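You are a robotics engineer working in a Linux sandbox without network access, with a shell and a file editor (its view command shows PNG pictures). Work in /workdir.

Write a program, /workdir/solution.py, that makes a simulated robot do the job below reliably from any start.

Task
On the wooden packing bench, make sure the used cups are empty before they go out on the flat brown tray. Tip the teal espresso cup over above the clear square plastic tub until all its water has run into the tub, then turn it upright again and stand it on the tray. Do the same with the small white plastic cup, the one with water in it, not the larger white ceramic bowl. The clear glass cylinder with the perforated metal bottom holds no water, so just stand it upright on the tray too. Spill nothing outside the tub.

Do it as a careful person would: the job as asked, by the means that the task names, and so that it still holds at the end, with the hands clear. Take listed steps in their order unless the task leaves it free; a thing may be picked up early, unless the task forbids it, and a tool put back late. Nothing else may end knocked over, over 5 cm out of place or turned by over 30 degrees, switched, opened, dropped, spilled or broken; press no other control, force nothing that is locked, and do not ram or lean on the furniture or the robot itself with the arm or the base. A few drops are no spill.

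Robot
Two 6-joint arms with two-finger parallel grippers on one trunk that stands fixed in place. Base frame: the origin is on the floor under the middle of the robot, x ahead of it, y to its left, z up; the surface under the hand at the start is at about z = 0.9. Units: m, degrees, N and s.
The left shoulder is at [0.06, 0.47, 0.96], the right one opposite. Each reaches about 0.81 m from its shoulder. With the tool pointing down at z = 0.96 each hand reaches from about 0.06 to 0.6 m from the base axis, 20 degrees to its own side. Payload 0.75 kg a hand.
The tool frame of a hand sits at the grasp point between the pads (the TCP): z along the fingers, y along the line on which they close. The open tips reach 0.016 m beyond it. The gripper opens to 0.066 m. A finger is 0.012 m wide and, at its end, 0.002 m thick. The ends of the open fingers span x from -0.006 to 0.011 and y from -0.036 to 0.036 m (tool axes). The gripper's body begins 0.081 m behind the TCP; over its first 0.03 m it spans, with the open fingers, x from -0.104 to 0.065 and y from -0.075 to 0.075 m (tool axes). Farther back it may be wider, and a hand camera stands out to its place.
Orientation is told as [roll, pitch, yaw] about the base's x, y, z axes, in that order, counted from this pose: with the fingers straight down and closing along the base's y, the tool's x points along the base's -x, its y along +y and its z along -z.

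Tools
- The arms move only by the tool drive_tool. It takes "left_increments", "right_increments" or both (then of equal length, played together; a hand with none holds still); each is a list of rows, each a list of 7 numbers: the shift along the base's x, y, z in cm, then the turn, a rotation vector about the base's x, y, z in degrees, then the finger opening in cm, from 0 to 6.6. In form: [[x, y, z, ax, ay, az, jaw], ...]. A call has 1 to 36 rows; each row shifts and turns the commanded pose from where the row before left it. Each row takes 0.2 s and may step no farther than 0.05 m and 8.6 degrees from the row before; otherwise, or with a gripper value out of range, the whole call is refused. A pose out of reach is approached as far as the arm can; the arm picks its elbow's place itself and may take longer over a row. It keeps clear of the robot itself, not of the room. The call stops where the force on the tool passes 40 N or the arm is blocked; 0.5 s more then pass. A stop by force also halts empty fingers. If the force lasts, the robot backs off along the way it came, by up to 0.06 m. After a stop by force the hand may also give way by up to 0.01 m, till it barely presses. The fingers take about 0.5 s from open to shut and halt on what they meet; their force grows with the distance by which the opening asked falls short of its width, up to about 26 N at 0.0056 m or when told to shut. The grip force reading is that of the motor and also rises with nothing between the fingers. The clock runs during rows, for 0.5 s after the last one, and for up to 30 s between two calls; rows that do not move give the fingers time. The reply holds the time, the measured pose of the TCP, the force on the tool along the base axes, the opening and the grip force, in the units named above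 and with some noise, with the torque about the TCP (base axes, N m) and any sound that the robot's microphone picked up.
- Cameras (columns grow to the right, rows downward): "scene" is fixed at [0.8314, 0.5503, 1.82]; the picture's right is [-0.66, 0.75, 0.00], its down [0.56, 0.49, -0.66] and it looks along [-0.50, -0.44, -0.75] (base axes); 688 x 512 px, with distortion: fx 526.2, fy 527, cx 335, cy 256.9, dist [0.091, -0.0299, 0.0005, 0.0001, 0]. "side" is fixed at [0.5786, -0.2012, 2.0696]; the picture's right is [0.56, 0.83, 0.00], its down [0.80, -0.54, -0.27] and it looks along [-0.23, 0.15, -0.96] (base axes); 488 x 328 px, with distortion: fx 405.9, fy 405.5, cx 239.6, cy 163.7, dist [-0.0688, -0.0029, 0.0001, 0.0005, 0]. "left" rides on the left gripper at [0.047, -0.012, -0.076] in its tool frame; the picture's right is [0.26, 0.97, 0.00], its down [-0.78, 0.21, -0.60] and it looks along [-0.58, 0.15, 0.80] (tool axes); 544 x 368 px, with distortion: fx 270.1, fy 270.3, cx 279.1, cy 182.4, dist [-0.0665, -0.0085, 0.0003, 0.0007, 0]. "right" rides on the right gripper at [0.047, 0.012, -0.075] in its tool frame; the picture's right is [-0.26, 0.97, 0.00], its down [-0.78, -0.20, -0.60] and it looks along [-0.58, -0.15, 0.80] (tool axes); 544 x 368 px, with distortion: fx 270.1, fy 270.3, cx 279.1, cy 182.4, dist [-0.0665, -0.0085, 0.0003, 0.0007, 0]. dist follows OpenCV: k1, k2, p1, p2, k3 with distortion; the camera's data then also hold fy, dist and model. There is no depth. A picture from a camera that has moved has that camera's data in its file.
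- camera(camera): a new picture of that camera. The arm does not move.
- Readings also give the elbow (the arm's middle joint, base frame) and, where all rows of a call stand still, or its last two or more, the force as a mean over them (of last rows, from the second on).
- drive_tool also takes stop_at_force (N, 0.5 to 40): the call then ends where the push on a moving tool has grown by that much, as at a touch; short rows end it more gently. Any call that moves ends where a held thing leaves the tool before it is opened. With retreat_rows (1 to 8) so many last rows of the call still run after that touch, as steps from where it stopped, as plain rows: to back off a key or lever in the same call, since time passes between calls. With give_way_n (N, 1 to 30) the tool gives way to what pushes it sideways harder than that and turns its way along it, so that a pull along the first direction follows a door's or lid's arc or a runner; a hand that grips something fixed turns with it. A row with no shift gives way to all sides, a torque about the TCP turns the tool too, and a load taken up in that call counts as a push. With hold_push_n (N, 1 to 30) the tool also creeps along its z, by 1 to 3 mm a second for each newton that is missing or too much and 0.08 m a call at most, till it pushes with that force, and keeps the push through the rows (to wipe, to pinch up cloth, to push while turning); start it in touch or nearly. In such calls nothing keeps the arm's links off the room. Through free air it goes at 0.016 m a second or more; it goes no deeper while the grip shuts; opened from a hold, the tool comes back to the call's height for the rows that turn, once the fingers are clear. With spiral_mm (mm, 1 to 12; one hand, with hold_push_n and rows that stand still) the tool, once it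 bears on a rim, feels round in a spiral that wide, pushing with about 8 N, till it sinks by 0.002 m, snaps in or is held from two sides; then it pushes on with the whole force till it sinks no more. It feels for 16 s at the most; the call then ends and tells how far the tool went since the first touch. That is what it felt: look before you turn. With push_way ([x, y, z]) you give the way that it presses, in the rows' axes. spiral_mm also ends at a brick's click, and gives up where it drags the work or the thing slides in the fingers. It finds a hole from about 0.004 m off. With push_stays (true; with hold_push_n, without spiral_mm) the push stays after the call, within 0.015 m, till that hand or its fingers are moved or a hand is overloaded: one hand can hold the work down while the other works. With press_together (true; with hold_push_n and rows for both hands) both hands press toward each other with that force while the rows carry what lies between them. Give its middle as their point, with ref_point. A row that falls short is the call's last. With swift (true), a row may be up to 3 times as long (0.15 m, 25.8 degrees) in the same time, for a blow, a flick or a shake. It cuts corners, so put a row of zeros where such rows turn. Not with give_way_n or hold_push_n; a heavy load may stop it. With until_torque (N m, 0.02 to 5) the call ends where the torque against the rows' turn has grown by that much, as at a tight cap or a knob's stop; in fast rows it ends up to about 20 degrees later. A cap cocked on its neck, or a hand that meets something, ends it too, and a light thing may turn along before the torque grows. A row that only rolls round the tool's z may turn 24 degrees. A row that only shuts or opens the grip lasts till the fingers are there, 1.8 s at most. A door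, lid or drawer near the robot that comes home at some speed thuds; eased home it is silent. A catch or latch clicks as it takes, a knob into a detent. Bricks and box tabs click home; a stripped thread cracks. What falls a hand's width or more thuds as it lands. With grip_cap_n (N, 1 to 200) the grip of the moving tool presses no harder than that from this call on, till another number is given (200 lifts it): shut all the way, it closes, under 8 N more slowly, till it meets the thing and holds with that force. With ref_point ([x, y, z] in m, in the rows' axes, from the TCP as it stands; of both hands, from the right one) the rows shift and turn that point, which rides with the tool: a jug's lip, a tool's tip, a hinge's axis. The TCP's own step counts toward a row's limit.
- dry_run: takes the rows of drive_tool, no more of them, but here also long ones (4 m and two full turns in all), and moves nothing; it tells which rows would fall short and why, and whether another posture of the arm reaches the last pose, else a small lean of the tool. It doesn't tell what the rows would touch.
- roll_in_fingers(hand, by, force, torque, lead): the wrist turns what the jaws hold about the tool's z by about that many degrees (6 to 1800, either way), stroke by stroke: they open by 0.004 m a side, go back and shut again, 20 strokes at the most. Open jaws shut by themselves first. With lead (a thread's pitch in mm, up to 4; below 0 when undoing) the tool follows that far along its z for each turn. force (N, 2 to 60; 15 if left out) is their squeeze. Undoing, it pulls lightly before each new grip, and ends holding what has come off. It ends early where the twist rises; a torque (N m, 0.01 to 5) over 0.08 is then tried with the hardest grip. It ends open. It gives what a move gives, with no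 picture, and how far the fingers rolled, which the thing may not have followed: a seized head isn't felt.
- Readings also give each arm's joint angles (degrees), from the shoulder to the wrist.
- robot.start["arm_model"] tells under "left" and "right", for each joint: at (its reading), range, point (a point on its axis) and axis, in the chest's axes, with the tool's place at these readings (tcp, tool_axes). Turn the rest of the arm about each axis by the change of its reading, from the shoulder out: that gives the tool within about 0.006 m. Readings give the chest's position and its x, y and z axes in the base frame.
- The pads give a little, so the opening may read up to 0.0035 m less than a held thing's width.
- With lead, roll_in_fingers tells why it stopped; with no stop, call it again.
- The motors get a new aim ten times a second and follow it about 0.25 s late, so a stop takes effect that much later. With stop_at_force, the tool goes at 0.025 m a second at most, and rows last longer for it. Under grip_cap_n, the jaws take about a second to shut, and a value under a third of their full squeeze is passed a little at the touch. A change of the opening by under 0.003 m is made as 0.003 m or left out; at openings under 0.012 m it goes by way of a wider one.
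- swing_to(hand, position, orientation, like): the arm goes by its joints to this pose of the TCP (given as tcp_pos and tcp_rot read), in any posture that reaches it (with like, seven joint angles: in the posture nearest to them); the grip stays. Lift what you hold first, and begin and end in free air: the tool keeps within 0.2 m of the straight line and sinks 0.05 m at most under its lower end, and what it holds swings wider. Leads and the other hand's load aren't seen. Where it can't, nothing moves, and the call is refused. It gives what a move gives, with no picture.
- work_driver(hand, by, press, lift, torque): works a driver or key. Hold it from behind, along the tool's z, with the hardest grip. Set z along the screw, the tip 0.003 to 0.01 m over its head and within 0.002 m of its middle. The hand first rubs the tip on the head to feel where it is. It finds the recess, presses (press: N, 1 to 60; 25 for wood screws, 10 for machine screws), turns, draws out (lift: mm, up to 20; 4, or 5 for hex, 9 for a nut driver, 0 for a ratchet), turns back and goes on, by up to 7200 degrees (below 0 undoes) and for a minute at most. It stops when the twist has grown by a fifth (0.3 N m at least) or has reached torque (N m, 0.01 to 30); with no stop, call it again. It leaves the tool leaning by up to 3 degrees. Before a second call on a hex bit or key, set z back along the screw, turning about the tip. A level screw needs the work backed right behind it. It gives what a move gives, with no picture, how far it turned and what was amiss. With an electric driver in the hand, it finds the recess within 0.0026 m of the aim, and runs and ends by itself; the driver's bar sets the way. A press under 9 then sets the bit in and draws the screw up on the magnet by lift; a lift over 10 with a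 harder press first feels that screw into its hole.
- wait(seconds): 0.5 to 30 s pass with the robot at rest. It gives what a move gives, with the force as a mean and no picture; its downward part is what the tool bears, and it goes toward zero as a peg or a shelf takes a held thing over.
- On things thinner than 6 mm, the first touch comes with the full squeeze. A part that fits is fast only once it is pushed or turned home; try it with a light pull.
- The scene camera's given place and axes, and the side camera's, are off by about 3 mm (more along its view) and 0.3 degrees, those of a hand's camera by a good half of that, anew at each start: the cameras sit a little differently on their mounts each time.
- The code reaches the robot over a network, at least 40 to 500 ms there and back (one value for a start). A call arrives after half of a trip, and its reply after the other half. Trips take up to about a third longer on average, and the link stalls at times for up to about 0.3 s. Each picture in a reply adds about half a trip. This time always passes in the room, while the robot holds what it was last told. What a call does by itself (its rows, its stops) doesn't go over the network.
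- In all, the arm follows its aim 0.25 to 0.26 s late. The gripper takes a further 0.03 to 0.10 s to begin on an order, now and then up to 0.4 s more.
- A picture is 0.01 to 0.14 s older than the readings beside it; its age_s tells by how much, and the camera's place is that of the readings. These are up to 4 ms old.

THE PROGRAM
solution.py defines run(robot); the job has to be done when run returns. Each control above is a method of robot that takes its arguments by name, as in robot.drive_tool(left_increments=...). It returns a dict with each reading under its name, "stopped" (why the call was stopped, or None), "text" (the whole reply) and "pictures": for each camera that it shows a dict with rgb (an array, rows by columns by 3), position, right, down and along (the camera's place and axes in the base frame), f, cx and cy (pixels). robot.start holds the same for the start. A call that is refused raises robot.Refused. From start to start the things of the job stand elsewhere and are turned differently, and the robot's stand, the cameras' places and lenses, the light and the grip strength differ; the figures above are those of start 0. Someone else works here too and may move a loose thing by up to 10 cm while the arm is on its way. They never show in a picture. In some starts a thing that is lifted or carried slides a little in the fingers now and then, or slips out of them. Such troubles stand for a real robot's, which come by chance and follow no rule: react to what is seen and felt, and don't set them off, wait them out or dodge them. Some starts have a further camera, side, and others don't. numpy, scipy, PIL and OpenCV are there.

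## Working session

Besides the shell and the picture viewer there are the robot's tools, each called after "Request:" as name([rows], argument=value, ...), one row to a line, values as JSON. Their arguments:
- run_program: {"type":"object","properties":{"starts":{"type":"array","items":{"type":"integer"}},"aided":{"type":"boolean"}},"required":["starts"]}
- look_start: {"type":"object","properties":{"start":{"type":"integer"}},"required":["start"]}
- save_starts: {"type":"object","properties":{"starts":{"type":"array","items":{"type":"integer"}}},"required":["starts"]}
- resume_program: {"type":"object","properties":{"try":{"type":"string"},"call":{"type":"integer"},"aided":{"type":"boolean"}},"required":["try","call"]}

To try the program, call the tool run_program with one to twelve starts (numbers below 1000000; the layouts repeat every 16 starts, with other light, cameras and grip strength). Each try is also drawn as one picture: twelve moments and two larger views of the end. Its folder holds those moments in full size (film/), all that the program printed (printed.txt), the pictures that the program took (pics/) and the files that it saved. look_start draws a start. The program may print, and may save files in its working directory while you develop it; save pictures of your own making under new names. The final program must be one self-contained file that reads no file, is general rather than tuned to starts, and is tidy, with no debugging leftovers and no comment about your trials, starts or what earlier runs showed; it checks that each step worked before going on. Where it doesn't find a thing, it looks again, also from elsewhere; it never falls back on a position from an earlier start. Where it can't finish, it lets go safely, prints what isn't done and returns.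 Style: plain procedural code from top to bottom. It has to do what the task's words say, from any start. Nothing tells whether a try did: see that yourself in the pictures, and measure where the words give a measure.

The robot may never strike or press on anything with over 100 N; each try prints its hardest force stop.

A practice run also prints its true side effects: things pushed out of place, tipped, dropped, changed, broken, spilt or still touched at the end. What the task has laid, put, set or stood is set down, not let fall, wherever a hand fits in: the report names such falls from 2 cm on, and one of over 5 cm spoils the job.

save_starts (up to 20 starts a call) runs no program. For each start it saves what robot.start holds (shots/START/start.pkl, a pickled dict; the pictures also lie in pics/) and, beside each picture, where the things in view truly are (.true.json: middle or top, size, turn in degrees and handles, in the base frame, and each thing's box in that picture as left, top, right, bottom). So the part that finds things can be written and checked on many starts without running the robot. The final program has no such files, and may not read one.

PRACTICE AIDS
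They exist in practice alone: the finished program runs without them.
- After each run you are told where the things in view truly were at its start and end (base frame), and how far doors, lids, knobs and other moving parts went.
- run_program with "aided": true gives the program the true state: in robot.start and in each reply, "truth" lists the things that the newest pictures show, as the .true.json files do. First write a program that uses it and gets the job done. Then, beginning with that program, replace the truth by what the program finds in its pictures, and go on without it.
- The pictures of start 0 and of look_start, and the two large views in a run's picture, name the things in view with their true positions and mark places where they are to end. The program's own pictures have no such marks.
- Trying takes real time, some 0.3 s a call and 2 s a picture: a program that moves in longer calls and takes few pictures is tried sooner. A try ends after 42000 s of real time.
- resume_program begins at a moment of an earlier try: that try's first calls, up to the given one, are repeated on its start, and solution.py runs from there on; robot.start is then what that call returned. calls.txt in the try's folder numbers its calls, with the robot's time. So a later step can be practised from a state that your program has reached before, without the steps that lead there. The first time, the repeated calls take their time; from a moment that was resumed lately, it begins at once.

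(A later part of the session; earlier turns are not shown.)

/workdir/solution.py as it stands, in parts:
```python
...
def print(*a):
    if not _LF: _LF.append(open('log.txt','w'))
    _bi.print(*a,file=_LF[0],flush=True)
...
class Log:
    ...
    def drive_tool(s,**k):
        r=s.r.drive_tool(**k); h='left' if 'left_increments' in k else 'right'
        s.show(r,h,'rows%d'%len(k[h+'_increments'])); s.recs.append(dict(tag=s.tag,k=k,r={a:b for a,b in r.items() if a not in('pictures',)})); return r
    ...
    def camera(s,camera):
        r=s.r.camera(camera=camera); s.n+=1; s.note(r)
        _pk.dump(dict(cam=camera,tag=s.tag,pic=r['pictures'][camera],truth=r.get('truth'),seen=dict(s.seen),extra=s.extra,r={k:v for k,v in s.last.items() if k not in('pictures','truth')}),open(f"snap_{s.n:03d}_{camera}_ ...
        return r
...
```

Request:
run_program(starts=[16,18,3,5,6,23,8,10,11,12,13,15], aided=true)

```text
start 16: the program ran to its end; ended at 80 s after 62 calls; force stops 0; side effects: none; picture: runs/009_start16/film.png
truly, at the start (base frame, m): espresso cup middle [0.282, -0.254, 0.928], turned 96.0 degrees; food tub middle [0.463, -0.11, 0.947], turned 90.0 degrees; serving tray middle [0.38, 0.17, 0.908], turned 90.0 degrees; powder measure middle [0.402, -0.35, 0.923], turned -29.0 degrees; grounds cylinder middle [0.41, 0.53, 0.942], turned 100.0 degrees; passed stamp middle [0.55, -0.375, 0.935], turned -90.0 degrees; bench brush middle [0.55, 0.52, 0.907], turned -82.0 degrees; probe thermometer middle [0.549, 0.293, 0.909], turned -100.0 degrees; decaf stamp middle [0.55, -0.3, 0.935], turned -90.0 degrees; cupping bowl middle [0.58, 0.71, 0.931], turned -90.0 degrees; ink pad middle [0.67, -0.42, 0.908], turned -90.0 degrees
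truly, at the end (base frame, m): espresso cup middle [0.282, -0.254, 0.928], turned 96.0 degrees; food tub middle [0.469, -0.129, 0.947], turned 93.0 degrees; serving tray middle [0.38, 0.17, 0.908], turned 90.0 degrees; powder measure middle [0.402, -0.35, 0.923], turned -29.0 degrees; grounds cylinder middle [0.332, 0.254, 0.946], turned 47.0 degrees; passed stamp middle [0.55, -0.375, 0.935], turned -90.0 degrees; bench brush middle [0.55, 0.52, 0.907], turned -82.0 degrees; decaf stamp middle [0.55, -0.3, 0.935], turned -90.0 degrees; probe thermometer middle [0.549, 0.293, 0.909], turned -100.0 degrees; ink pad middle [0.67, -0.42, 0.908], turned -90.0 degrees; cupping bowl middle [0.58, 0.71, 0.931], turned -90.0 degrees
truly, parts that move: kitchen scale tare button slides from 0 (shut) to 2 (open) mm: -0 at the start, -0 to -0 on the way, -0 at the end

start 18: the program ran to its end; ended at 90 s after 62 calls; force stops 0; side effects: none; picture: runs/009_start18/film.png
truly, at the start (base frame, m): espresso cup middle [0.391, -0.442, 0.928], turned -6.0 degrees; food tub middle [0.449, -0.272, 0.947], turned -67.0 degrees; serving tray middle [0.43, 0.02, 0.908], turned 90.0 degrees; powder measure middle [0.5, -0.427, 0.923], turned -168.0 degrees; grounds cylinder middle [0.511, 0.283, 0.942], turned 1.0 degrees; decaf stamp middle [0.6, -0.45, 0.935], turned -90.0 degrees; passed stamp middle [0.6, -0.525, 0.935], turned -90.0 degrees; bench brush middle [0.6, 0.37, 0.907], turned -82.0 degrees; cupping bowl middle [0.63, 0.56, 0.931], turned -90.0 degrees; cupping bowl middle [0.63, 0.665, 0.931], turned -90.0 degrees
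truly, at the end (base frame, m): espresso cup middle [0.391, -0.442, 0.928], turned -6.0 degrees; food tub middle [0.511, -0.304, 0.947], turned -68.0 degrees; serving tray middle [0.43, 0.02, 0.908], turned 90.0 degrees; powder measure middle [0.5, -0.427, 0.923], turned -168.0 degrees; grounds cylinder middle [0.386, 0.117, 0.946], turned -19.0 degrees; decaf stamp middle [0.6, -0.45, 0.935], turned -90.0 degrees; passed stamp middle [0.6, -0.525, 0.935], turned -90.0 degrees; bench brush middle [0.6, 0.37, 0.907], turned -82.0 degrees; cupping bowl middle [0.63, 0.56, 0.931], turned -90.0 degrees; cupping bowl middle [0.63, 0.665, 0.931], turned -90.0 degrees
truly, parts that move: kitchen scale tare button slides from 0 (shut) to 2 (open) mm: -0 at the start, -0 to -0 on the way, -0 at the end; grinder crank turns from 0 (shut) to 360 (open) degrees: -0 at the start, -0 to -0 on the way, -0 at the end

start 3: the program ran to its end; ended at 88 s after 62 calls; force stops 0; side effects: none; picture: runs/009_start3/film.png
truly, at the start (base frame, m): espresso cup middle [0.439, -0.403, 0.928], turned 72.0 degrees; food tub middle [0.49, -0.2, 0.947], turned 90.0 degrees; serving tray middle [0.48, 0.07, 0.908], turned 90.0 degrees; powder measure middle [0.577, -0.453, 0.923], turned 19.0 degrees; grounds cylinder middle [0.419, 0.402, 0.942], turned 69.0 degrees; passed stamp middle [0.65, -0.475, 0.935], turned -90.0 degrees; decaf stamp middle [0.65, -0.4, 0.935], turned -90.0 degrees; bench brush middle [0.65, 0.42, 0.907], turned -82.0 degrees
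truly, at the end (base frame, m): espresso cup middle [0.439, -0.403, 0.928], turned 72.0 degrees; food tub middle [0.49, -0.2, 0.947], turned 90.0 degrees; serving tray middle [0.48, 0.07, 0.908], turned 90.0 degrees; powder measure middle [0.577, -0.453, 0.923], turned 19.0 degrees; grounds cylinder middle [0.433, 0.158, 0.946], turned 40.0 degrees; passed stamp middle [0.65, -0.475, 0.935], turned -90.0 degrees; decaf stamp middle [0.65, -0.4, 0.935], turned -90.0 degrees; bench brush middle [0.65, 0.42, 0.907], turned -82.0 degrees
truly, parts that move: print key slides from 0 (shut) to 3 (open) mm: -0 at the start, -0 to -0 on the way, -0 at the end; kitchen scale tare button slides from 0 (shut) to 2 (open) mm: -0 at the start, -0 to -0 on the way, -0 at the end

start 5: the program ran to its end; ended at 90 s after 62 calls; force stops 0; side effects: none; picture: runs/009_start5/film.png
truly, at the start (base frame, m): espresso cup middle [0.361, -0.454, 0.928], turned 34.0 degrees; food tub middle [0.489, -0.282, 0.947], turned -4.0 degrees; serving tray middle [0.43, 0.02, 0.908], turned 90.0 degrees; powder measure middle [0.518, -0.495, 0.923], turned 158.0 degrees; grounds cylinder middle [0.386, 0.358, 0.942], turned -4.0 degrees; decaf stamp middle [0.6, -0.45, 0.935], turned -90.0 degrees; passed stamp middle [0.6, -0.525, 0.935], turned -90.0 degrees; bench brush middle [0.6, 0.37, 0.907], turned -82.0 degrees; cupping bowl middle [0.63, 0.56, 0.931], turned -90.0 degrees; cupping bowl middle [0.63, 0.665, 0.931], turned -90.0 degrees
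truly, at the end (base frame, m): espresso cup middle [0.361, -0.454, 0.928], turned 34.0 degrees; food tub middle [0.489, -0.282, 0.947], turned -4.0 degrees; serving tray middle [0.43, 0.02, 0.908], turned 90.0 degrees; powder measure middle [0.518, -0.495, 0.923], turned 158.0 degrees; grounds cylinder middle [0.378, 0.101, 0.946], turned -35.0 degrees; decaf stamp middle [0.6, -0.45, 0.935], turned -90.0 degrees; passed stamp middle [0.6, -0.525, 0.935], turned -90.0 degrees; bench brush middle [0.6, 0.37, 0.907], turned -82.0 degrees; cupping bowl middle [0.63, 0.56, 0.931], turned -90.0 degrees
truly, parts that move: kitchen scale tare button slides from 0 (shut) to 2 (open) mm: -0 at the start, -0 to -0 on the way, -0 at the end

start 6: the program ran to its end; ended at 112 s after 69 calls; force stops 0; side effects: none; picture: runs/009_start6/film.png
truly, at the start (base frame, m): espresso cup middle [0.32, -0.52, 0.928], turned -57.0 degrees; food tub middle [0.417, -0.261, 0.947], turned 176.0 degrees; serving tray middle [0.38, 0.02, 0.908], turned 90.0 degrees; powder measure middle [0.428, -0.481, 0.923], turned 53.0 degrees; grounds cylinder middle [0.307, 0.405, 0.942], turned -126.0 degrees; decaf stamp middle [0.55, -0.45, 0.935], turned -90.0 degrees; passed stamp middle [0.55, -0.525, 0.935], turned -90.0 degrees; bench brush middle [0.55, 0.37, 0.907], turned -82.0 degrees; cupping bowl middle [0.58, 0.56, 0.931], turned -90.0 degrees; cupping bowl middle [0.58, 0.665, 0.931], turned -90.0 degrees; index card middle [0.58, -0.29, 0.901], turned -87.0 degrees; ink pad middle [0.67, -0.57, 0.908], turned -90.0 degrees
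truly, at the end (base frame, m): espresso cup middle [0.32, -0.52, 0.928], turned -57.0 degrees; food tub middle [0.417, -0.261, 0.947], turned 176.0 degrees; serving tray middle [0.38, 0.02, 0.908], turned 90.0 degrees; powder measure middle [0.428, -0.481, 0.923], turned 53.0 degrees; grounds cylinder middle [0.332, 0.109, 0.946], turned -145.0 degrees; decaf stamp middle [0.55, -0.45, 0.935], turned -90.0 degrees; passed stamp middle [0.55, -0.525, 0.935], turned -90.0 degrees; bench brush middle [0.55, 0.37, 0.907], turned -82.0 degrees; cupping bowl middle [0.58, 0.56, 0.931], turned -90.0 degrees; cupping bowl middle [0.58, 0.665, 0.931], turned -90.0 degrees; index card middle [0.58, -0.29, 0.901], turned -87.0 degrees; ink pad middle [0.67, -0.57, 0.908], turned -90.0 degrees; probe thermometer middle [0.549, 0.143, 0.909], turned -100.0 degrees

start 23: the program ran to its end; ended at 79 s after 62 calls; force stops 0; side effects: none; picture: runs/009_start23/film.png
truly, at the start (base frame, m): espresso cup middle [0.343, -0.276, 0.928], turned -20.0 degrees; food tub middle [0.439, -0.067, 0.947], turned 88.0 degrees; serving tray middle [0.43, 0.22, 0.908], turned 90.0 degrees; powder measure middle [0.487, -0.229, 0.923], turned 68.0 degrees; grounds cylinder middle [0.409, 0.46, 0.942], turned -154.0 degrees; bench brush middle [0.6, 0.57, 0.907], turned -82.0 degrees; probe thermometer middle [0.599, 0.343, 0.909], turned -100.0 degrees; passed stamp middle [0.6, -0.325, 0.935], turned -90.0 degrees; decaf stamp middle [0.6, -0.25, 0.935], turned -90.0 degrees
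truly, at the end (base frame, m): espresso cup middle [0.343, -0.276, 0.928], turned -20.0 degrees; food tub middle [0.439, -0.067, 0.947], turned 88.0 degrees; serving tray middle [0.43, 0.22, 0.908], turned 90.0 degrees; powder measure middle [0.487, -0.229, 0.923], turned 68.0 degrees; grounds cylinder middle [0.381, 0.306, 0.946], turned -175.0 degrees; bench brush middle [0.6, 0.57, 0.907], turned -82.0 degrees; probe thermometer middle [0.599, 0.343, 0.909], turned -100.0 degrees; passed stamp middle [0.6, -0.325, 0.935], turned -90.0 degrees; decaf stamp middle [0.6, -0.25, 0.935], turned -90.0 degrees
truly, parts that move: kitchen scale tare button slides from 0 (shut) to 2 (open) mm: -0 at the start, -0 to -0 on the way, -0 at the end

start 8: the program ran to its end; ended at 85 s after 62 calls; force stops 0; side effects: none; picture: runs/009_start8/film.png
truly, at the start (base frame, m): espresso cup middle [0.381, -0.454, 0.928], turned -84.0 degrees; food tub middle [0.39, -0.2, 0.947], turned 90.0 degrees; serving tray middle [0.38, 0.07, 0.908], turned 90.0 degrees; powder measure middle [0.325, -0.339, 0.923], turned 66.0 degrees; grounds cylinder middle [0.337, 0.452, 0.942], turned -76.0 degrees; passed stamp middle [0.55, -0.475, 0.935], turned -90.0 degrees; decaf stamp middle [0.55, -0.4, 0.935], turned -90.0 degrees; bench brush middle [0.55, 0.42, 0.907], turned -82.0 degrees; cupping bowl middle [0.58, 0.61, 0.931], turned -90.0 degrees; probe thermometer middle [0.549, 0.193, 0.909], turned -100.0 degrees; ink pad middle [0.67, -0.52, 0.908], turned -90.0 degrees; cupping bowl middle [0.58, 0.715, 0.931], turned -90.0 degrees; index card middle [0.58, -0.24, 0.901], turned -87.0 degrees
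truly, at the end (base frame, m): espresso cup middle [0.381, -0.454, 0.928], turned -84.0 degrees; food tub middle [0.39, -0.2, 0.947], turned 90.0 degrees; serving tray middle [0.38, 0.07, 0.908], turned 90.0 degrees; powder measure middle [0.325, -0.339, 0.923], turned 66.0 degrees; grounds cylinder middle [0.326, 0.156, 0.946], turned -129.0 degrees; passed stamp middle [0.55, -0.475, 0.935], turned -90.0 degrees; decaf stamp middle [0.55, -0.4, 0.935], turned -90.0 degrees; bench brush middle [0.55, 0.42, 0.907], turned -82.0 degrees; cupping bowl middle [0.58, 0.61, 0.931], turned -90.0 degrees; probe thermometer middle [0.549, 0.193, 0.909], turned -100.0 degrees; ink pad middle [0.67, -0.52, 0.908], turned -90.0 degrees; cupping bowl middle [0.58, 0.715, 0.931], turned -90.0 degrees; index card middle [0.58, -0.24, 0.901], turned -87.0 degrees
truly, parts that move: kitchen scale tare button slides from 0 (shut) to 2 (open) mm: -0 at the start, -0 to -0 on the way, -0 at the end

start 10: the program ran to its end; ended at 95 s after 62 calls; force stops 0; side effects: rinse tub was pushed out of place; picture: runs/009_start10/film.png
truly, at the start (base frame, m): espresso cup middle [0.346, -0.501, 0.928], turned -84.0 degrees; food tub middle [0.4, -0.289, 0.947], turned 164.0 degrees; serving tray middle [0.407, 0.003, 0.908], turned -88.0 degrees; powder measure middle [0.47, -0.53, 0.923], turned -53.0 degrees; grounds cylinder middle [0.472, 0.263, 0.942], turned -68.0 degrees; decaf stamp middle [0.6, -0.5, 0.935], turned -90.0 degrees; passed stamp middle [0.6, -0.575, 0.935], turned -90.0 degrees; cupping bowl middle [0.63, 0.51, 0.931], turned -90.0 degrees; bench brush middle [0.6, 0.32, 0.907], turned -82.0 degrees; cupping bowl middle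 [0.63, 0.615, 0.931], turned -90.0 degrees; index card middle [0.63, -0.34, 0.901], turned -87.0 degrees
truly, at the end (base frame, m): espresso cup middle [0.346, -0.501, 0.928], turned -84.0 degrees; food tub middle [0.432, -0.33, 0.947], turned 161.0 degrees; serving tray middle [0.407, 0.003, 0.908], turned -88.0 degrees; powder measure middle [0.47, -0.53, 0.923], turned -53.0 degrees; grounds cylinder middle [0.353, 0.092, 0.946], turned -91.0 degrees; decaf stamp middle [0.6, -0.5, 0.935], turned -90.0 degrees; passed stamp middle [0.6, -0.575, 0.935], turned -90.0 degrees; cupping bowl middle [0.63, 0.51, 0.931], turned -90.0 degrees; bench brush middle [0.6, 0.32, 0.907], turned -82.0 degrees; cupping bowl middle [0.63, 0.615, 0.931], turned -90.0 degrees; index card middle [0.63, -0.34, 0.901], turned -87.0 degrees

start 11: the program ran to its end; ended at 89 s after 68 calls; force stops 0; side effects: none; picture: runs/009_start11/film.png
truly, at the start (base frame, m): espresso cup middle [0.312, -0.357, 0.928], turned 73.0 degrees; food tub middle [0.448, -0.104, 0.947], turned 98.0 degrees; serving tray middle [0.38, 0.17, 0.908], turned 90.0 degrees; powder measure middle [0.403, -0.252, 0.923], turned 69.0 degrees; grounds cylinder middle [0.32, 0.491, 0.942], turned -43.0 degrees; passed stamp middle [0.55, -0.375, 0.935], turned -90.0 degrees; bench brush middle [0.55, 0.52, 0.907], turned -82.0 degrees; probe thermometer middle [0.549, 0.293, 0.909], turned -100.0 degrees; decaf stamp middle [0.55, -0.3, 0.935], turned -90.0 degrees; cupping bowl middle [0.58, 0.71, 0.931], turned -90.0 degrees; ink pad middle [0.67, -0.42, 0.908], turned -90.0 degrees
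truly, at the end (base frame, m): espresso cup middle [0.312, -0.357, 0.928], turned 73.0 degrees; food tub middle [0.448, -0.106, 0.947], turned 99.0 degrees; serving tray middle [0.38, 0.17, 0.908], turned 90.0 degrees; powder measure middle [0.403, -0.252, 0.923], turned 69.0 degrees; grounds cylinder middle [0.331, 0.248, 0.946], turned -75.0 degrees; passed stamp middle [0.55, -0.375, 0.935], turned -90.0 degrees; bench brush middle [0.55, 0.52, 0.907], turned -82.0 degrees; probe thermometer middle [0.549, 0.293, 0.909], turned -100.0 degrees; decaf stamp middle [0.55, -0.3, 0.935], turned -90.0 degrees; ink pad middle [0.67, -0.42, 0.908], turned -90.0 degrees; cupping bowl middle [0.58, 0.71, 0.931], turned -90.0 degrees
truly, parts that move: kitchen scale tare button slides from 0 (shut) to 2 (open) mm: -0 at the start, -0 to -0 on the way, -0 at the end

start 12: the program ran to its end; ended at 77 s after 46 calls; force stops 0; side effects: none; picture: runs/009_start12/film.png
truly, at the start (base frame, m): espresso cup middle [0.292, -0.433, 0.928], turned -10.0 degrees; food tub middle [0.39, -0.2, 0.947], turned 90.0 degrees; serving tray middle [0.38, 0.07, 0.908], turned 90.0 degrees; powder measure middle [0.43, -0.377, 0.923], turned -69.0 degrees; grounds cylinder middle [0.335, 0.354, 0.942], turned -47.0 degrees; passed stamp middle [0.55, -0.475, 0.935], turned -90.0 degrees; decaf stamp middle [0.55, -0.4, 0.935], turned -90.0 degrees; bench brush middle [0.55, 0.42, 0.907], turned -82.0 degrees; cupping bowl middle [0.58, 0.61, 0.931], turned -90.0 degrees; probe thermometer middle [0.549, 0.193, 0.909], turned -100.0 degrees; ink pad middle [0.67, -0.52, 0.908], turned -90.0 degrees; cupping bowl middle [0.58, 0.715, 0.931],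 turned -90.0 degrees; index card middle [0.58, -0.24, 0.901], turned -87.0 degrees
truly, at the end (base frame, m): espresso cup middle [0.292, -0.433, 0.928], turned -10.0 degrees; food tub middle [0.39, -0.2, 0.947], turned 90.0 degrees; serving tray middle [0.38, 0.07, 0.908], turned 90.0 degrees; powder measure middle [0.43, -0.377, 0.923], turned -69.0 degrees; grounds cylinder middle [0.387, 0.182, 0.946], turned -47.0 degrees; probe thermometer middle [0.549, 0.193, 0.909], turned -100.0 degrees; dosing cup middle [0.61, 0.0, 0.933], turned -90.0 degrees; cup of grounds middle [0.67, 0.23, 0.933], turned -90.0 degrees; bench brush middle [0.55, 0.42, 0.907], turned -82.0 degrees; roasted bean jar middle [0.71, 0.1, 0.95], turned -90.0 degrees; passed stamp middle [0.55, -0.475, 0.935], turned -90.0 degrees; decaf stamp middle [0.55, -0.4, 0.935], turned -90.0 degrees; caddy tin middle [0.69, -0.12, 0.96], turned -90.0 degrees; ink pad middle [0.67, -0.52, 0.908], turned -90.0 degrees; index card middle [0.58, -0.24, 0.901], turned -87.0 degrees
truly, parts that move: kitchen scale tare button slides from 0 (shut) to 2 (open) mm: -0 at the start, -0 to -0 on the way, -0 at the end

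start 13: the program ran to its end; ended at 99 s after 62 calls; force stops 0; side effects: none; picture: runs/009_start13/film.png
truly, at the start (base frame, m): espresso cup middle [0.413, -0.466, 0.928], turned 96.0 degrees; food tub middle [0.49, -0.3, 0.947], turned 90.0 degrees; serving tray middle [0.48, -0.03, 0.908], turned 90.0 degrees; powder measure middle [0.554, -0.538, 0.923], turned -55.0 degrees; grounds cylinder middle [0.435, 0.224, 0.942], turned 162.0 degrees; decaf stamp middle [0.65, -0.5, 0.935], turned -90.0 degrees; passed stamp middle [0.65, -0.575, 0.935], turned -90.0 degrees; cupping bowl middle [0.68, 0.51, 0.931], turned -90.0 degrees
truly, at the end (base frame, m): espresso cup middle [0.413, -0.466, 0.928], turned 96.0 degrees; food tub middle [0.49, -0.3, 0.947], turned 90.0 degrees; serving tray middle [0.48, -0.03, 0.908], turned 90.0 degrees; powder measure middle [0.554, -0.538, 0.923], turned -55.0 degrees; grounds cylinder middle [0.432, 0.062, 0.946], turned 148.0 degrees; decaf stamp middle [0.65, -0.5, 0.935], turned -90.0 degrees; passed stamp middle [0.65, -0.575, 0.935], turned -90.0 degrees; cupping bowl middle [0.68, 0.51, 0.931], turned -90.0 degrees

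start 15: the program ran to its end; ended at 83 s after 62 calls; force stops 0; side effects: none; picture: runs/009_start15/film.png
truly, at the start (base frame, m): espresso cup middle [0.387, -0.414, 0.928], turned 143.0 degrees; food tub middle [0.458, -0.153, 0.947], turned -177.0 degrees; serving tray middle [0.4, 0.199, 0.908], turned -91.0 degrees; powder measure middle [0.459, -0.276, 0.923], turned 1.0 degrees; grounds cylinder middle [0.355, 0.458, 0.942], turned -17.0 degrees; passed stamp middle [0.6, -0.425, 0.935], turned -90.0 degrees; bench brush middle [0.6, 0.47, 0.907], turned -82.0 degrees; decaf stamp middle [0.6, -0.35, 0.935], turned -90.0 degrees; probe thermometer middle [0.599, 0.243, 0.909], turned -100.0 degrees; cupping bowl middle [0.63, 0.66, 0.931], turned -90.0 degrees
truly, at the end (base frame, m): espresso cup middle [0.387, -0.414, 0.928], turned 143.0 degrees; food tub middle [0.458, -0.153, 0.947], turned -177.0 degrees; serving tray middle [0.4, 0.199, 0.908], turned -91.0 degrees; powder measure middle [0.459, -0.276, 0.923], turned 1.0 degrees; grounds cylinder middle [0.353, 0.286, 0.946], turned -27.0 degrees; passed stamp middle [0.6, -0.425, 0.935], turned -90.0 degrees; bench brush middle [0.6, 0.47, 0.907], turned -82.0 degrees; decaf stamp middle [0.6, -0.35, 0.935], turned -90.0 degrees; probe thermometer middle [0.599, 0.243, 0.909], turned -100.0 degrees
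truly, parts that move: kitchen scale tare button slides from 0 (shut) to 2 (open) mm: -0 at the start, -0 to -0 on the way, -0 at the end
```

```bash
cd /workdir && for s in 16 18 10 11 12 6; do echo == $s; grep -n -B2 -A1 "truth \(tub\|white\|espresso\|tray\)" runs/009_start$s/log.txt | cut -c1-190 | head -24; done; echo; cut -c1-200 runs/009_start12/log.txt | tail -12;  grep -c . runs/009_start6/log.txt; sed -n 17,34p runs/009_start6/log.txt | cut -c1-190
```

```text
== 16
17-target [0.4384 0.0284 0.977 ]
18-27 above rows17 t 38.6 right [0.3038, -0.469, 1.1529] [0.1, 1.2, 0.1] F [2.9, 0.5, -7.2] gap 0.0655 0.0 [0.1, -18.5, 0.0, 91.2, 0.1, 108.5, 0.0]  
19:      truth tub [0.469, -0.129, 0.947] 93.0 0 [0.9, 0.995]
20-28 gl0go rows6 t 40.5 left [0.407, 0.4928, 1.0613] [0.2, 0.3, 9.7] F [-8.7, -0.5, -2.0] gap 0.066 0.0 [-3.7, -2.1, 0.0, 92.2, -0.1, 90.1, 6.0]  
== 18
8-13 carry rows15 t 18.7 right [0.4165, -0.2973, 1.0801] [-8.6, -30.8, 138.8] F [-16.2, -2.7, -8.2] gap 0.0 26.4 [11.5, 12.1, 0.0, 76.2, 30.3, 102.3, -121.2]  
9-17 entry rows16 t 23.3 right [0.4112, -0.2845, 1.0034] [14.7, 7.0, 144.5] F [-11.6, -8.0, -3.7] gap 0.0 26.2 [33.6, 15.3, 0.0, 82.0, -11.6, 94.0, -109.7]  
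10:      truth tub [0.509, -0.307, 0.947] -67.0 0 [0.9, 0.995]
11-   err [-2.5801 -1.1869 10.1457]
12-19 dry rows13 t 27.0 right [0.4098, -0.2764, 0.9932] [34.5, 33.2, 165.0] F [12.5, 13.6, -0.4] gap 0.0 26.0 [48.2, 18.8, 0.0, 89.5, -41.3, 94.1, -100.9]  
13:      truth tub [0.511, -0.304, 0.947] -68.0 0 [0.9, 0.995]
14-   err [  2.0009   2.5101 -11.1191]
== 10
8-13 carry rows20 t 21.9 right [0.4183, -0.2785, 1.0796] [10.0, -30.1, 91.9] F [-16.2, -3.7, -7.7] gap 0.0 16.7 [13.3, 9.3, 0.0, 80.1, 31.3, 94.7, -79.8]  
9-17 entry rows15 t 26.7 right [0.4165, -0.2673, 0.9956] [-12.3, 7.9, 95.6] F [13.3, 9.4, 2.3] gap 0.0 17.3 [35.9, 6.1, 0.0, 96.0, -13.7, 71.6, -57.0]  
10:      truth tub [0.43, -0.337, 0.947] 157.0 0 [0.9, 0.995]
11-   err [ 2.3724 -0.3249  2.3457]
12-19 dry rows11 t 30.1 right [0.402, -0.2563, 1.0114] [-31.9, 34.4, 99.3] F [6.2, 5.7, 2.4] gap 0.0 17.1 [52.6, 4.8, 0.0, 105.1, -48.1, 73.1, -40.8]  
13:      truth tub [0.432, -0.33, 0.947] 161.0 0 [0.9, 0.995]
14-   err [-1.091   1.4982  7.0809]
== 11
17-target [0.4316 0.0257 0.977 ]
18-27 above rows18 t 43.6 right [0.2997, -0.4685, 1.1565] [0.3, 0.2, 0.4] F [-9.1, 1.8, -10.9] gap 0.0659 0.1 [0.1, -19.6, 0.0, 91.3, 0.3, 108.5, -0.2]  
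19:      truth tub [0.448, -0.106, 0.947] 99.0 0 [0.9, 0.995]
20-28 gl0go rows5 t 45.2 left [0.316, 0.4582, 1.0628] [0.0, 0.2, 1.9] F [5.8, 2.1, 5.8] gap 0.0659 0.1 [2.7, -19.3, 0.0, 109.3, 0.0, 90.2, 4.5]  
== 12
== 6

target [ 0.4044 -0.011   0.977 ]
27 above rows15 t 51.7 right [0.3034, -0.468, 1.1534] [0.0, 1.0, 0.2] F [0.7, 0.6, -8.6] gap 0.0659 0.2 [0.5, -18.6, 0.0, 91.2, 0.0, 108.5, 0.2]  
28 gl0go rows7 t 54.1 left [0.314, 0.3264, 1.0669] [-0.1, -0.4, -24.4] F [0.1, 1.0, 6.2] gap 0.0659 0.1 [29.5, -13.0, 0.0, 102.8, 0.0, 89.8, 5.0]  
31 gl0far rows6 t 57.5 left [0.3188, 0.3235, 1.026] [-0.1, -0.6, -24.5] F [-0.9, -0.4, 6.6] gap 0.0339 0.0 [29.5, -11.6, 0.0, 109.2, 0.1, 81.8, 4.9]  
33 gl0near rows5 t 60.1 left [0.3189, 0.3245, 1.0579] [0.0, 0.4, -24.5] F [-5.5, 2.5, -7.6] gap 0.0339 0.1 [29.3, -11.5, 0.0, 103.0, 0.1, 88.9, 4.8]  
34 gl30go rows6 t 62.3 left [0.283, 0.3339, 1.0457] [0.5, -29.0, -17.4] F [10.5, -5.8, 6.6] gap 0.0659 0.1 [39.8, -36.3, 0.0, 129.5, -12.8, 60.5, 26.2]  
37 gl30far rows6 t 65.8 left [0.3033, 0.3271, 1.0206] [-0.1, -30.5, -16.9] F [-2.5, -0.7, 7.0] gap 0.0339 0.0 [37.6, -32.4, 0.0, 132.4, -13.0, 51.8, 26.1]  
39 gl30near rows8 t 69.0 left [0.3227, 0.3207, 0.9855] [-0.2, -30.5, -17.1] F [-1.6, 0.2, 7.0] gap 0.0339 0.1 [35.6, -26.2, 0.0, 135.2, -13.5, 42.7, 26.0]  
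41 at rows1 t 71.0 left [0.3231, 0.3213, 0.9848] [0.0, -30.4, -17.2] F [-3.8, 0.0, 3.9] gap 0.0027 20.9 [35.5, -26.1, 0.0, 135.2, -13.5, 42.6, 25.9]  
      truth glass [0.337, 0.348, 0.945] -54.0 4 [0.899, 0.991]
43 gcarry rows10 t 75.1 left [0.3997, 0.1733, 1.0421] [0.9, -29.9, 6.4] F [-0.6, 0.2, -0.7] gap 0.0 16.1 [52.2, 7.0, 0.0, 89.8, -27.5, 69.7, 65.4] stopped in row 10 (left hand): the held thing left th
      truth glass [0.387, 0.182, 0.946] -47.0 0 [0.904, 0.989]
45
target [ 0.4209 -0.0594  0.977 ]
27 above rows14 t 50.7 right [0.3046, -0.4675, 1.1529] [-0.3, 1.1, 0.2] F [-1.2, 1.3, -10.6] gap 0.066 0.0 [0.9, -18.3, 0.0, 91.1, -0.3, 108.4, 0.5]  
28 gl0go rows6 t 52.8 left [0.2946, 0.3751, 1.0671] [0.0, -0.6, -13.4] F [2.9, 1.3, 6.5] gap 0.066 0.0 [22.2, -20.4, 0.0, 109.5, -0.1, 90.4, 8.8]  
31 gl0far rows6 t 56.0 left [0.2987, 0.372, 1.0271] [0.0, -0.6, -13.4] F [0.8, 1.1, 7.7] gap 0.034 0.1 [22.4, -19.1, 0.0, 116.0, -0.1, 82.5, 8.9]  
      truth glass [0.319, 0.341, 0.942] -125.0 0 [0.9, 0.985]
35 gl0go rows5 t 59.7 left [0.2958, 0.3152, 1.06] [-0.1, -0.1, -27.0] F [-9.2, 7.8, -8.5] gap 0.066 0.1 [33.2, -14.6, 0.0, 105.7, 0.1, 88.9, 6.2]  
38 gl0far rows6 t 63.1 left [0.3023, 0.3098, 1.0255] [-0.1, -0.5, -27.6] F [0.8, -2.1, 7.2] gap 0.034 0.1 [33.4, -12.9, 0.0, 110.6, 0.1, 81.7, 5.8]  
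40 gl0near rows5 t 65.6 left [0.3013, 0.3113, 1.0565] [0.0, 0.7, -27.6] F [-4.6, 3.9, -9.0] gap 0.034 0.1 [33.3, -12.8, 0.0, 104.6, 0.1, 89.0, 5.7]  
41 gl30go rows6 t 67.7 left [0.3016, 0.3935, 1.0473] [-0.4, -29.1, -35.1] F [10.5, -3.8, 7.3] gap 0.066 0.1 [6.9, -37.5, 0.0, 129.9, 15.4, 62.6, -32.4]  
44 gl30far rows6 t 71.0 left [0.3204, 0.3818, 1.0203] [0.1, -30.5, -35.3] F [0.1, 2.4, 7.7] gap 0.034 0.0 [9.6, -33.5, 0.0, 133.2, 15.8, 53.4, -32.2]  
46 gl30near rows8 t 74.1 left [0.3372, 0.3705, 0.9859] [0.0, -30.5, -35.0] F [-0.3, 1.8, 7.3] gap 0.034 0.1 [12.1, -27.5, 0.0, 136.1, 16.4, 44.2, -32.0]  
48 at rows1 t 76.0 left [0.3367, 0.3699, 0.9851] [0.0, -30.4, -35.1] F [-0.1, 3.4, 9.0] gap 0.0053 20.1 [12.3, -27.5, 0.0, 136.2, 16.3, 44.1, -31.9]  
50 gcarry rows11 t 79.8 left [0.4294, 0.1869, 1.042] [-0.5, -29.5, -66.9] F [-13.5, 8.6, -8.7] gap 0.0053 19.7 [30.0, 5.2, 0.0, 92.0, 20.3, 60.4, -43.6]  
      truth glass [0.4, 0.173, 0.999] -159.0 1 [0.956, 1.043]
52 g0 rows15 t 84.2 left [0.3992, 0.135, 1.0298] [17.5, 8.8, -129.8] F [15.0, -16.5, 2.6] gap 0.0053 19.9 [49.3, 12.2, 0.0, 82.1, -12.0, 70.0, -79.3]  
      truth glass [0.402, 0.168, 0.99] 137.0 42 [0.927, 1.052]
54 g44 rows8 t 87.3 left [0.3745, 0.1298, 1.0435] [34.0, 37.0, -134.6] F [7.9, -16.5, 1.2] gap 0.0053 20.0 [63.6, 4.3, 0.0, 100.9, -50.3, 58.2, -61.3]  
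      truth glass [0.403, 0.164, 1.02] 114.0 74 [0.963, 1.077]
```

```bash
cd /workdir && cat dev/sn.py dev/mont.py; ls runs/009_start10 runs/009_start10/film | head -80; sed -n 1,18p runs/009_start10/log.txt | cut -c1-190;  sed -n 1,18p runs/009_start18/log.txt | cut -c1-190; tail -3 runs/009_start12/log.txt | cut -c1-400
```

```text
import sys,glob,pickle,cv2,numpy as np,re,os
run,pat,cols=sys.argv[1],sys.argv[2],int(sys.argv[3]); flip=len(sys.argv)>4
ims=[]
for f in sorted(glob.glob(run+'/snap_*.pkl')):
    if not re.search(pat,os.path.basename(f)): continue
    d=pickle.load(open(f,'rb')); im=np.ascontiguousarray(d['pic']['rgb'][...,::-1])
    if flip: im=np.ascontiguousarray(im[::-1,::-1])
    cv2.putText(im,os.path.basename(f)[5:-4],(4,16),0,.55,(0,255,0),2); ims.append(im)
H=max(i.shape[0] for i in ims);W=max(i.shape[1] for i in ims)
M=np.zeros(((len(ims)+cols-1)//cols*H,cols*W,3),np.uint8)
for k,i in enumerate(ims): M[k//cols*H:k//cols*H+i.shape[0],k%cols*W:k%cols*W+i.shape[1]]=i
cv2.imwrite('/workdir/dev/m1.png',M)
import sys,cv2,numpy as np
def mont(files,out,cols,w=None):
    ims=[cv2.imread(f) for f in files]
    if w: ims=[cv2.resize(i,(w,int(i.shape[0]*w/i.shape[1])),interpolation=cv2.INTER_AREA if w<i.shape[1] else cv2.INTER_CUBIC) for i in ims]
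    H=max(i.shape[0] for i in ims);W=max(i.shape[1] for i in ims)
    rows=(len(ims)+cols-1)//cols
    M=np.zeros((rows*H,cols*W,3),np.uint8)
    for k,i in enumerate(ims):
        M[k//cols*H:k//cols*H+i.shape[0],k%cols*W:k%cols*W+i.shape[1]]=i
    cv2.imwrite(out,M)
if __name__=='__main__':
    mont(sys.argv[4:],sys.argv[1],int(sys.argv[2]),int(sys.argv[3]) or None)
runs/009_start10:
calls.txt
film
film.png
log.txt
moves.pkl
pics
printed.txt
snap_002_right_espfar.pkl
snap_003_scene_espfar.pkl
snap_005_right_espnear.pkl
snap_008_right_whifar.pkl
snap_009_scene_whifar.pkl
snap_011_right_whinear.pkl
snap_014_right_entry.pkl
snap_015_scene_entry.pkl
snap_016_side_entry.pkl
snap_018_right_dry.pkl
snap_021_right_end.pkl
snap_024_right_above.pkl
snap_025_scene_above.pkl
snap_026_side_above.pkl
snap_029_left_gl0far.pkl
snap_030_scene_gl0far.pkl
snap_032_left_gl0near.pkl
snap_035_left_gl30far.pkl
snap_036_scene_gl30far.pkl
snap_038_left_gl30near.pkl
snap_040_left_at.pkl
snap_042_scene_shut.pkl
snap_044_scene_g0.pkl
snap_046_scene_g44.pkl
snap_048_scene_g76.pkl
snap_050_scene_g108.pkl
snap_052_scene_g0.pkl
snap_054_left_gabove.pkl
snap_055_scene_gabove.pkl
snap_057_scene_gdown.pkl
snap_061_scene_final.pkl
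snap_062_side_final.pkl
solution.py

runs/009_start10/film:
00_0s.png
01_12s.png
02_22s.png
03_39s.png
04_49s.png
05_56s.png
06_63s.png
07_70s.png
08_75s.png
09_82s.png
10_94s.png
11_95s.png
cams ['scene', 'side']
1 espgo rows13 t 3.4 right [0.3721, -0.5356, 1.019] [10.1, -30.0, 75.7] F [-11.9, 7.8, -6.2] gap 0.0661 0.0 [-27.8, 2.3, 0.0, 100.9, 26.0, 94.8, -108.2]  
4 espfar rows6 t 6.0 right [0.3728, -0.5148, 0.9885] [10.1, -30.4, 75.6] F [3.4, -3.2, 7.0] gap 0.034 0.0 [-25.0, 2.4, 0.0, 106.9, 27.2, 88.1, -108.5]  
6 espnear rows5 t 8.1 right [0.3723, -0.5138, 1.0159] [12.3, -30.7, 74.5] F [0.1, -0.1, -10.8] gap 0.034 0.0 [-24.8, 1.9, 0.0, 102.5, 27.3, 94.2, -105.3]  
7 whigo rows17 t 12.3 right [0.4508, -0.4799, 1.0058] [-0.3, -30.3, -37.6] F [-13.0, -4.0, -4.7] gap 0.0661 0.1 [9.5, -5.9, 0.0, 112.6, -27.1, 55.1, 59.3]  
10 whifar rows6 t 15.0 right [0.471, -0.4924, 0.9776] [-0.5, -30.1, -37.6] F [-5.9, 0.3, 3.1] gap 0.034 0.0 [6.9, -0.7, 0.0, 112.2, -27.9, 49.8, 59.2]  
12 whinear rows5 t 17.1 right [0.4719, -0.4928, 1.0015] [-2.0, -28.8, -36.8] F [1.0, -0.1, -10.9] gap 0.034 0.0 [6.8, -1.1, 0.0, 107.5, -25.5, 56.1, 55.3]  
13 carry rows20 t 21.9 right [0.4183, -0.2785, 1.0796] [10.0, -30.1, 91.9] F [-16.2, -3.7, -7.7] gap 0.0 16.7 [13.3, 9.3, 0.0, 80.1, 31.3, 94.7, -79.8]  
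17 entry rows15 t 26.7 right [0.4165, -0.2673, 0.9956] [-12.3, 7.9, 95.6] F [13.3, 9.4, 2.3] gap 0.0 17.3 [35.9, 6.1, 0.0, 96.0, -13.7, 71.6, -57.0]  
      truth tub [0.43, -0.337, 0.947] 157.0 0 [0.9, 0.995]
   err [ 2.3724 -0.3249  2.3457]
19 dry rows11 t 30.1 right [0.402, -0.2563, 1.0114] [-31.9, 34.4, 99.3] F [6.2, 5.7, 2.4] gap 0.0 17.1 [52.6, 4.8, 0.0, 105.1, -48.1, 73.1, -40.8]  
      truth tub [0.432, -0.33, 0.947] 161.0 0 [0.9, 0.995]
   err [-1.091   1.4982  7.0809]
20 dry rows11 t 33.0 right [0.4022, -0.2573, 1.034] [-65.9, 56.8, 66.7] F [-6.1, -13.2, -0.4] gap 0.0 16.9 [59.9, 16.6, 0.0, 103.8, -72.0, 94.9, -26.5]  
   err [-0.8394 -4.1718  0.7509]
22 end rows22 t 38.5 right [0.4194, -0.275, 1.081] [10.0, -29.9, 92.3] F [-16.3, -2.7, -9.4] gap 0.0 17.5 [13.9, 9.8, 0.0, 79.0, 31.2, 95.1, -79.4]  
23 tray rows11 t 41.5 right [0.4885, -0.0863, 0.9713] [9.7, -28.9, 44.6] F [-16.1, -12.4, -2.5] gap 0.0 17.5 [37.3, 26.9, 0.0, 74.0, 16.7, 52.7, -16.9]  
cams ['scene', 'side']
1 espgo rows15 t 3.7 right [0.34, -0.4858, 1.0213] [-9.0, -29.8, 95.8] F [0.2, 1.9, 3.2] gap 0.066 0.2 [-24.2, -12.5, 0.0, 116.7, 30.4, 84.1, -123.1]  
4 espfar rows6 t 6.2 right [0.344, -0.4632, 0.9903] [-9.3, -30.2, 96.5] F [0.0, -2.3, 6.7] gap 0.0341 0.0 [-19.9, -11.4, 0.0, 121.9, 31.9, 76.9, -123.4]  
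6 espnear rows5 t 8.1 right [0.3438, -0.4614, 1.0187] [-7.2, -31.3, 95.3] F [1.4, -0.2, -8.7] gap 0.0341 0.0 [-19.7, -12.0, 0.0, 117.1, 31.5, 83.1, -119.2]  
7 whigo rows9 t 10.6 right [0.4846, -0.48, 1.0053] [0.8, -30.2, 41.9] F [-13.7, 2.5, -3.4] gap 0.066 0.1 [-12.7, 2.2, 0.0, 103.2, 28.8, 60.0, -66.3]  
10 whifar rows6 t 13.0 right [0.5035, -0.4648, 0.977] [0.1, -30.2, 41.9] F [0.1, -1.4, 6.0] gap 0.0341 0.0 [-9.5, 6.3, 0.0, 103.6, 29.1, 54.0, -65.5]  
12 whinear rows5 t 14.9 right [0.5039, -0.4633, 0.9978] [2.2, -28.8, 40.8] F [0.3, 0.0, -9.5] gap 0.0341 0.0 [-9.4, 6.3, 0.0, 99.0, 27.1, 60.1, -61.5]  
13 carry rows15 t 18.7 right [0.4165, -0.2973, 1.0801] [-8.6, -30.8, 138.8] F [-16.2, -2.7, -8.2] gap 0.0 26.4 [11.5, 12.1, 0.0, 76.2, 30.3, 102.3, -121.2]  
17 entry rows16 t 23.3 right [0.4112, -0.2845, 1.0034] [14.7, 7.0, 144.5] F [-11.6, -8.0, -3.7] gap 0.0 26.2 [33.6, 15.3, 0.0, 82.0, -11.6, 94.0, -109.7]  
      truth tub [0.509, -0.307, 0.947] -67.0 0 [0.9, 0.995]
   err [-2.5801 -1.1869 10.1457]
19 dry rows13 t 27.0 right [0.4098, -0.2764, 0.9932] [34.5, 33.2, 165.0] F [12.5, 13.6, -0.4] gap 0.0 26.0 [48.2, 18.8, 0.0, 89.5, -41.3, 94.1, -100.9]  
      truth tub [0.511, -0.304, 0.947] -68.0 0 [0.9, 0.995]
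   err [  2.0009   2.5101 -11.1191]
20 dry rows12 t 30.1 right [0.4041, -0.2803, 1.0457] [66.5, 55.8, -164.0] F [1.2, 1.1, 5.4] gap 0.0 25.7 [56.5, 18.1, 0.0, 99.0, -68.7, 101.8, -90.3]  
   err [ 0.0793 -1.3479 12.4509]
22 end rows23 t 35.5 right [0.4191, -0.2942, 1.0652] [-6.6, -31.5, 138.4] F [0.5, 1.3, -7.3] gap 0.0 26.0 [12.0, 14.2, 0.0, 76.2, 29.8, 102.2, -121.5]  
23 tray rows17 t 39.7 right [0.4697, -0.0606, 0.9711] [-9.2, -29.3, 42.4] F [-12.5, -15.6, -3.6] gap 0.0 25.8 [49.3, 27.4, 0.0, 73.3, -15.9, 52.3, 16.0]  
      truth glass [0.337, 0.348, 0.945] -54.0 4 [0.899, 0.991]
43 gcarry rows10 t 75.1 left [0.3997, 0.1733, 1.0421] [0.9, -29.9, 6.4] F [-0.6, 0.2, -0.7] gap 0.0 16.1 [52.2, 7.0, 0.0, 89.8, -27.5, 69.7, 65.4] stopped in row 10 (left hand): the held thing left the tool; the commanded pose is now the measured one ['stopped in row 10 (left hand): the held thing left the tool; the commanded pose is now the measured one']
      truth glass [0.387, 0.182, 0.946] -47.0 0 [0.904, 0.989]
```

```bash
cd /workdir && python3 - <<'E'
import pickle,cv2,numpy as np
ims=[]
for s in (10,18,16):
    for n in ('014_right_entry','018_right_dry','021_right_end'):
        d=pickle.load(open(f'runs/009_start{s}/snap_{n}.pkl','rb')); im=np.ascontiguousarray(d['pic']['rgb'][::-1,::-1,::-1])
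        t=[t for t in d['truth'] if t['name']=='food tub']
        cv2.putText(im,f"{s} {n} {t[0]['centre'][:2] if t else ''}",(4,16),0,.55,(0,255,0),2); ims.append(im)
cv2.imwrite('dev/m1.png',np.vstack([np.hstack(ims[i:i+3]) for i in (0,3,6)]))
E
```

```text
(no output)
```

View /workdir/dev/m1.png

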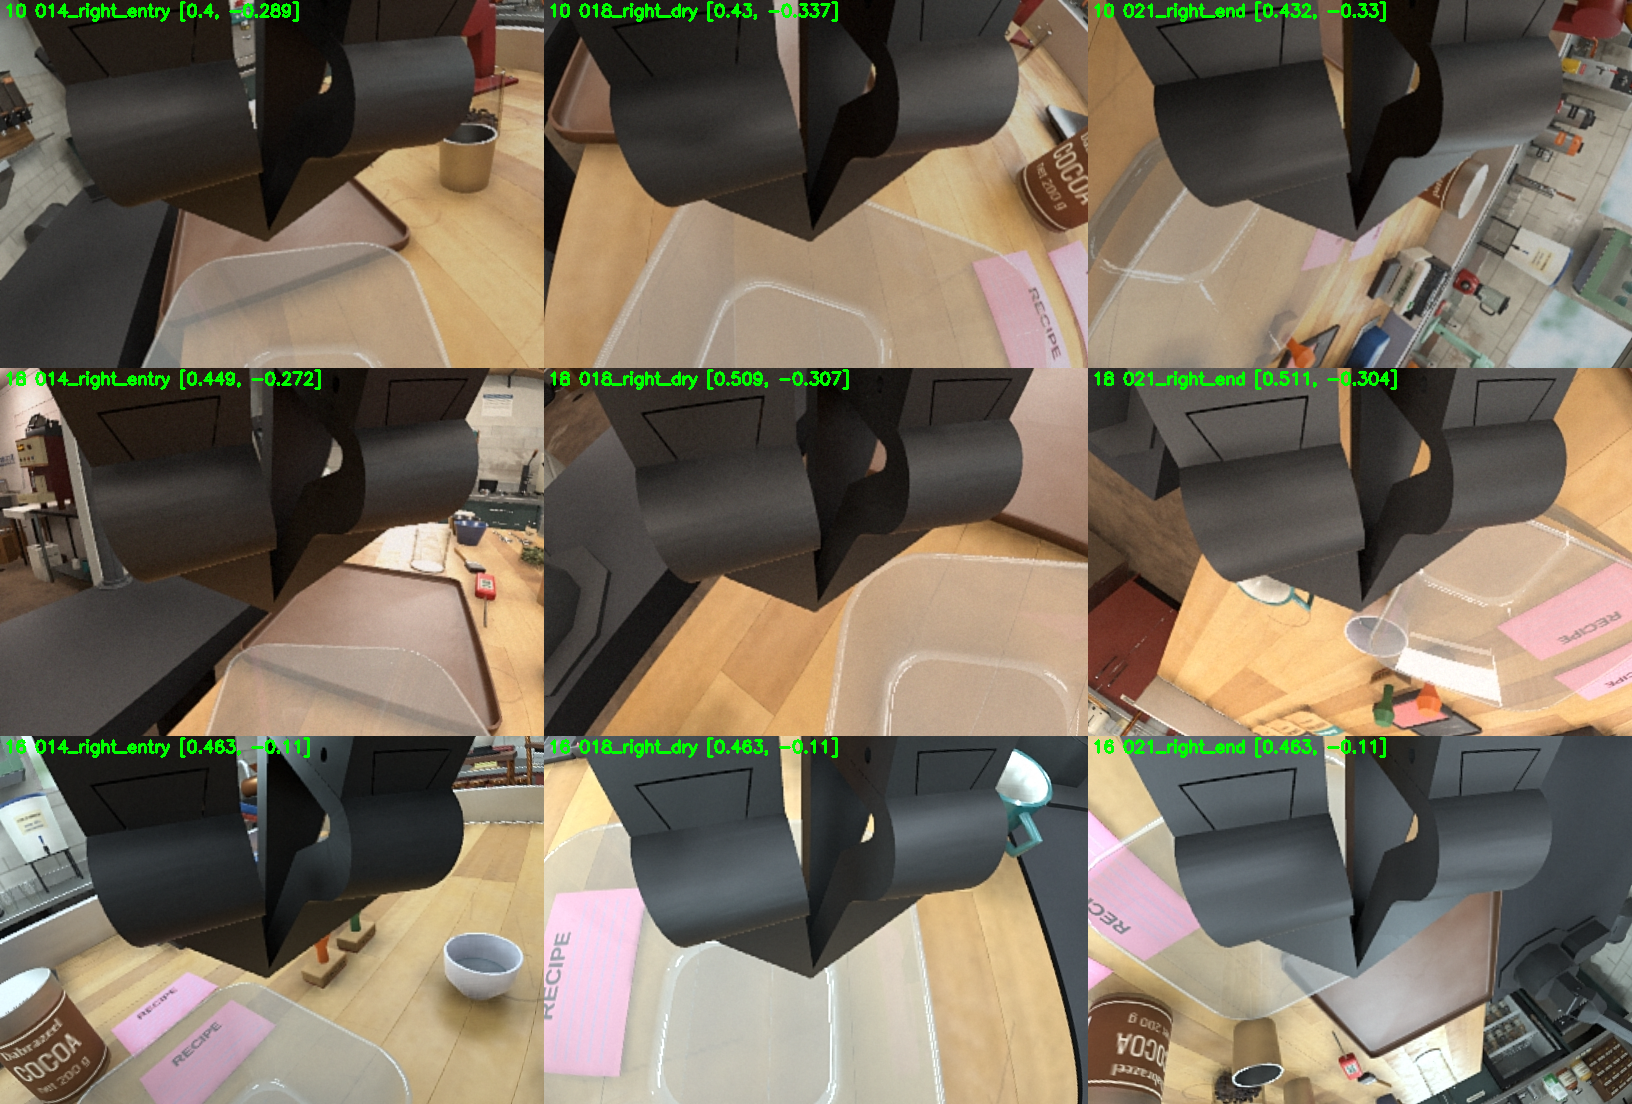

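```bash
cd /workdir && sed -n 10,22p runs/009_start10/calls.txt | cut -c1-160; python3 - <<'E'
import pickle,numpy as np
np.set_printoptions(precision=2,suppress=True,linewidth=200)
R=pickle.load(open('runs/009_start10/moves.pkl','rb'))
r=[r for r in R if r['tag']=='entry'][0]
rows=r['k']['right_increments']; print(np.array(rows))
open('solution.py','w').write(f'''
rows={rows}
def run(robot):
    for row in rows:
        r=robot.drive_tool(right_increments=[row]); robot.camera(camera='side')
        t=[t for t in r['truth'] if t['name']=='food tub']
        print(r['time_s'],r['right_tcp_pos'],r['right_tcp_rot'],r['right_contact_force'],t and (t[0]['centre'],t[0]['yaw'],t[0]['tilt']))
''')
E
```

```text
10 15.0 s drive_tool
11 15.2 s camera
12 17.1 s drive_tool
13 21.9 s drive_tool
14 22.1 s camera
15 22.5 s camera
16 22.8 s camera
17 26.7 s drive_tool
18 27.0 s camera
19 30.1 s drive_tool
20 33.0 s drive_tool
21 33.3 s camera
22 38.5 s drive_tool
[[ 0.    0.   -0.46  0.    0.    0.    0.  ]
 [ 0.    0.   -0.93  0.    0.    0.    0.  ]
 [ 0.    0.   -1.39  0.    0.    0.    0.  ]
 [ 0.    0.   -1.39  0.    0.    0.    0.  ]
 [ 0.    0.   -1.39  0.    0.    0.    0.  ]
 [ 0.01 -0.01 -1.08 -1.06 -0.8  -0.33  0.  ]
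 [ 0.02 -0.02 -0.63 -2.62 -1.93 -0.81  0.  ]
 [ 0.01 -0.01 -0.18 -4.22 -3.02 -1.29  0.  ]
 [-0.02  0.04 -0.04 -4.78 -3.27 -1.44  0.  ]
 [-0.06  0.09 -0.05 -4.86 -3.14 -1.44  0.  ]
 [-0.08  0.14 -0.05 -4.88 -3.05 -0.85  0.  ]
 [-0.11  0.17 -0.05 -4.82 -3.02  0.33  0.  ]
 [-0.15  0.2  -0.06 -4.73 -3.04  1.51  0.  ]
 [-0.11  0.14 -0.04 -3.12 -2.04  1.39  0.  ]
 [-0.06  0.07 -0.02 -1.54 -1.05  0.7   0.  ]]
```

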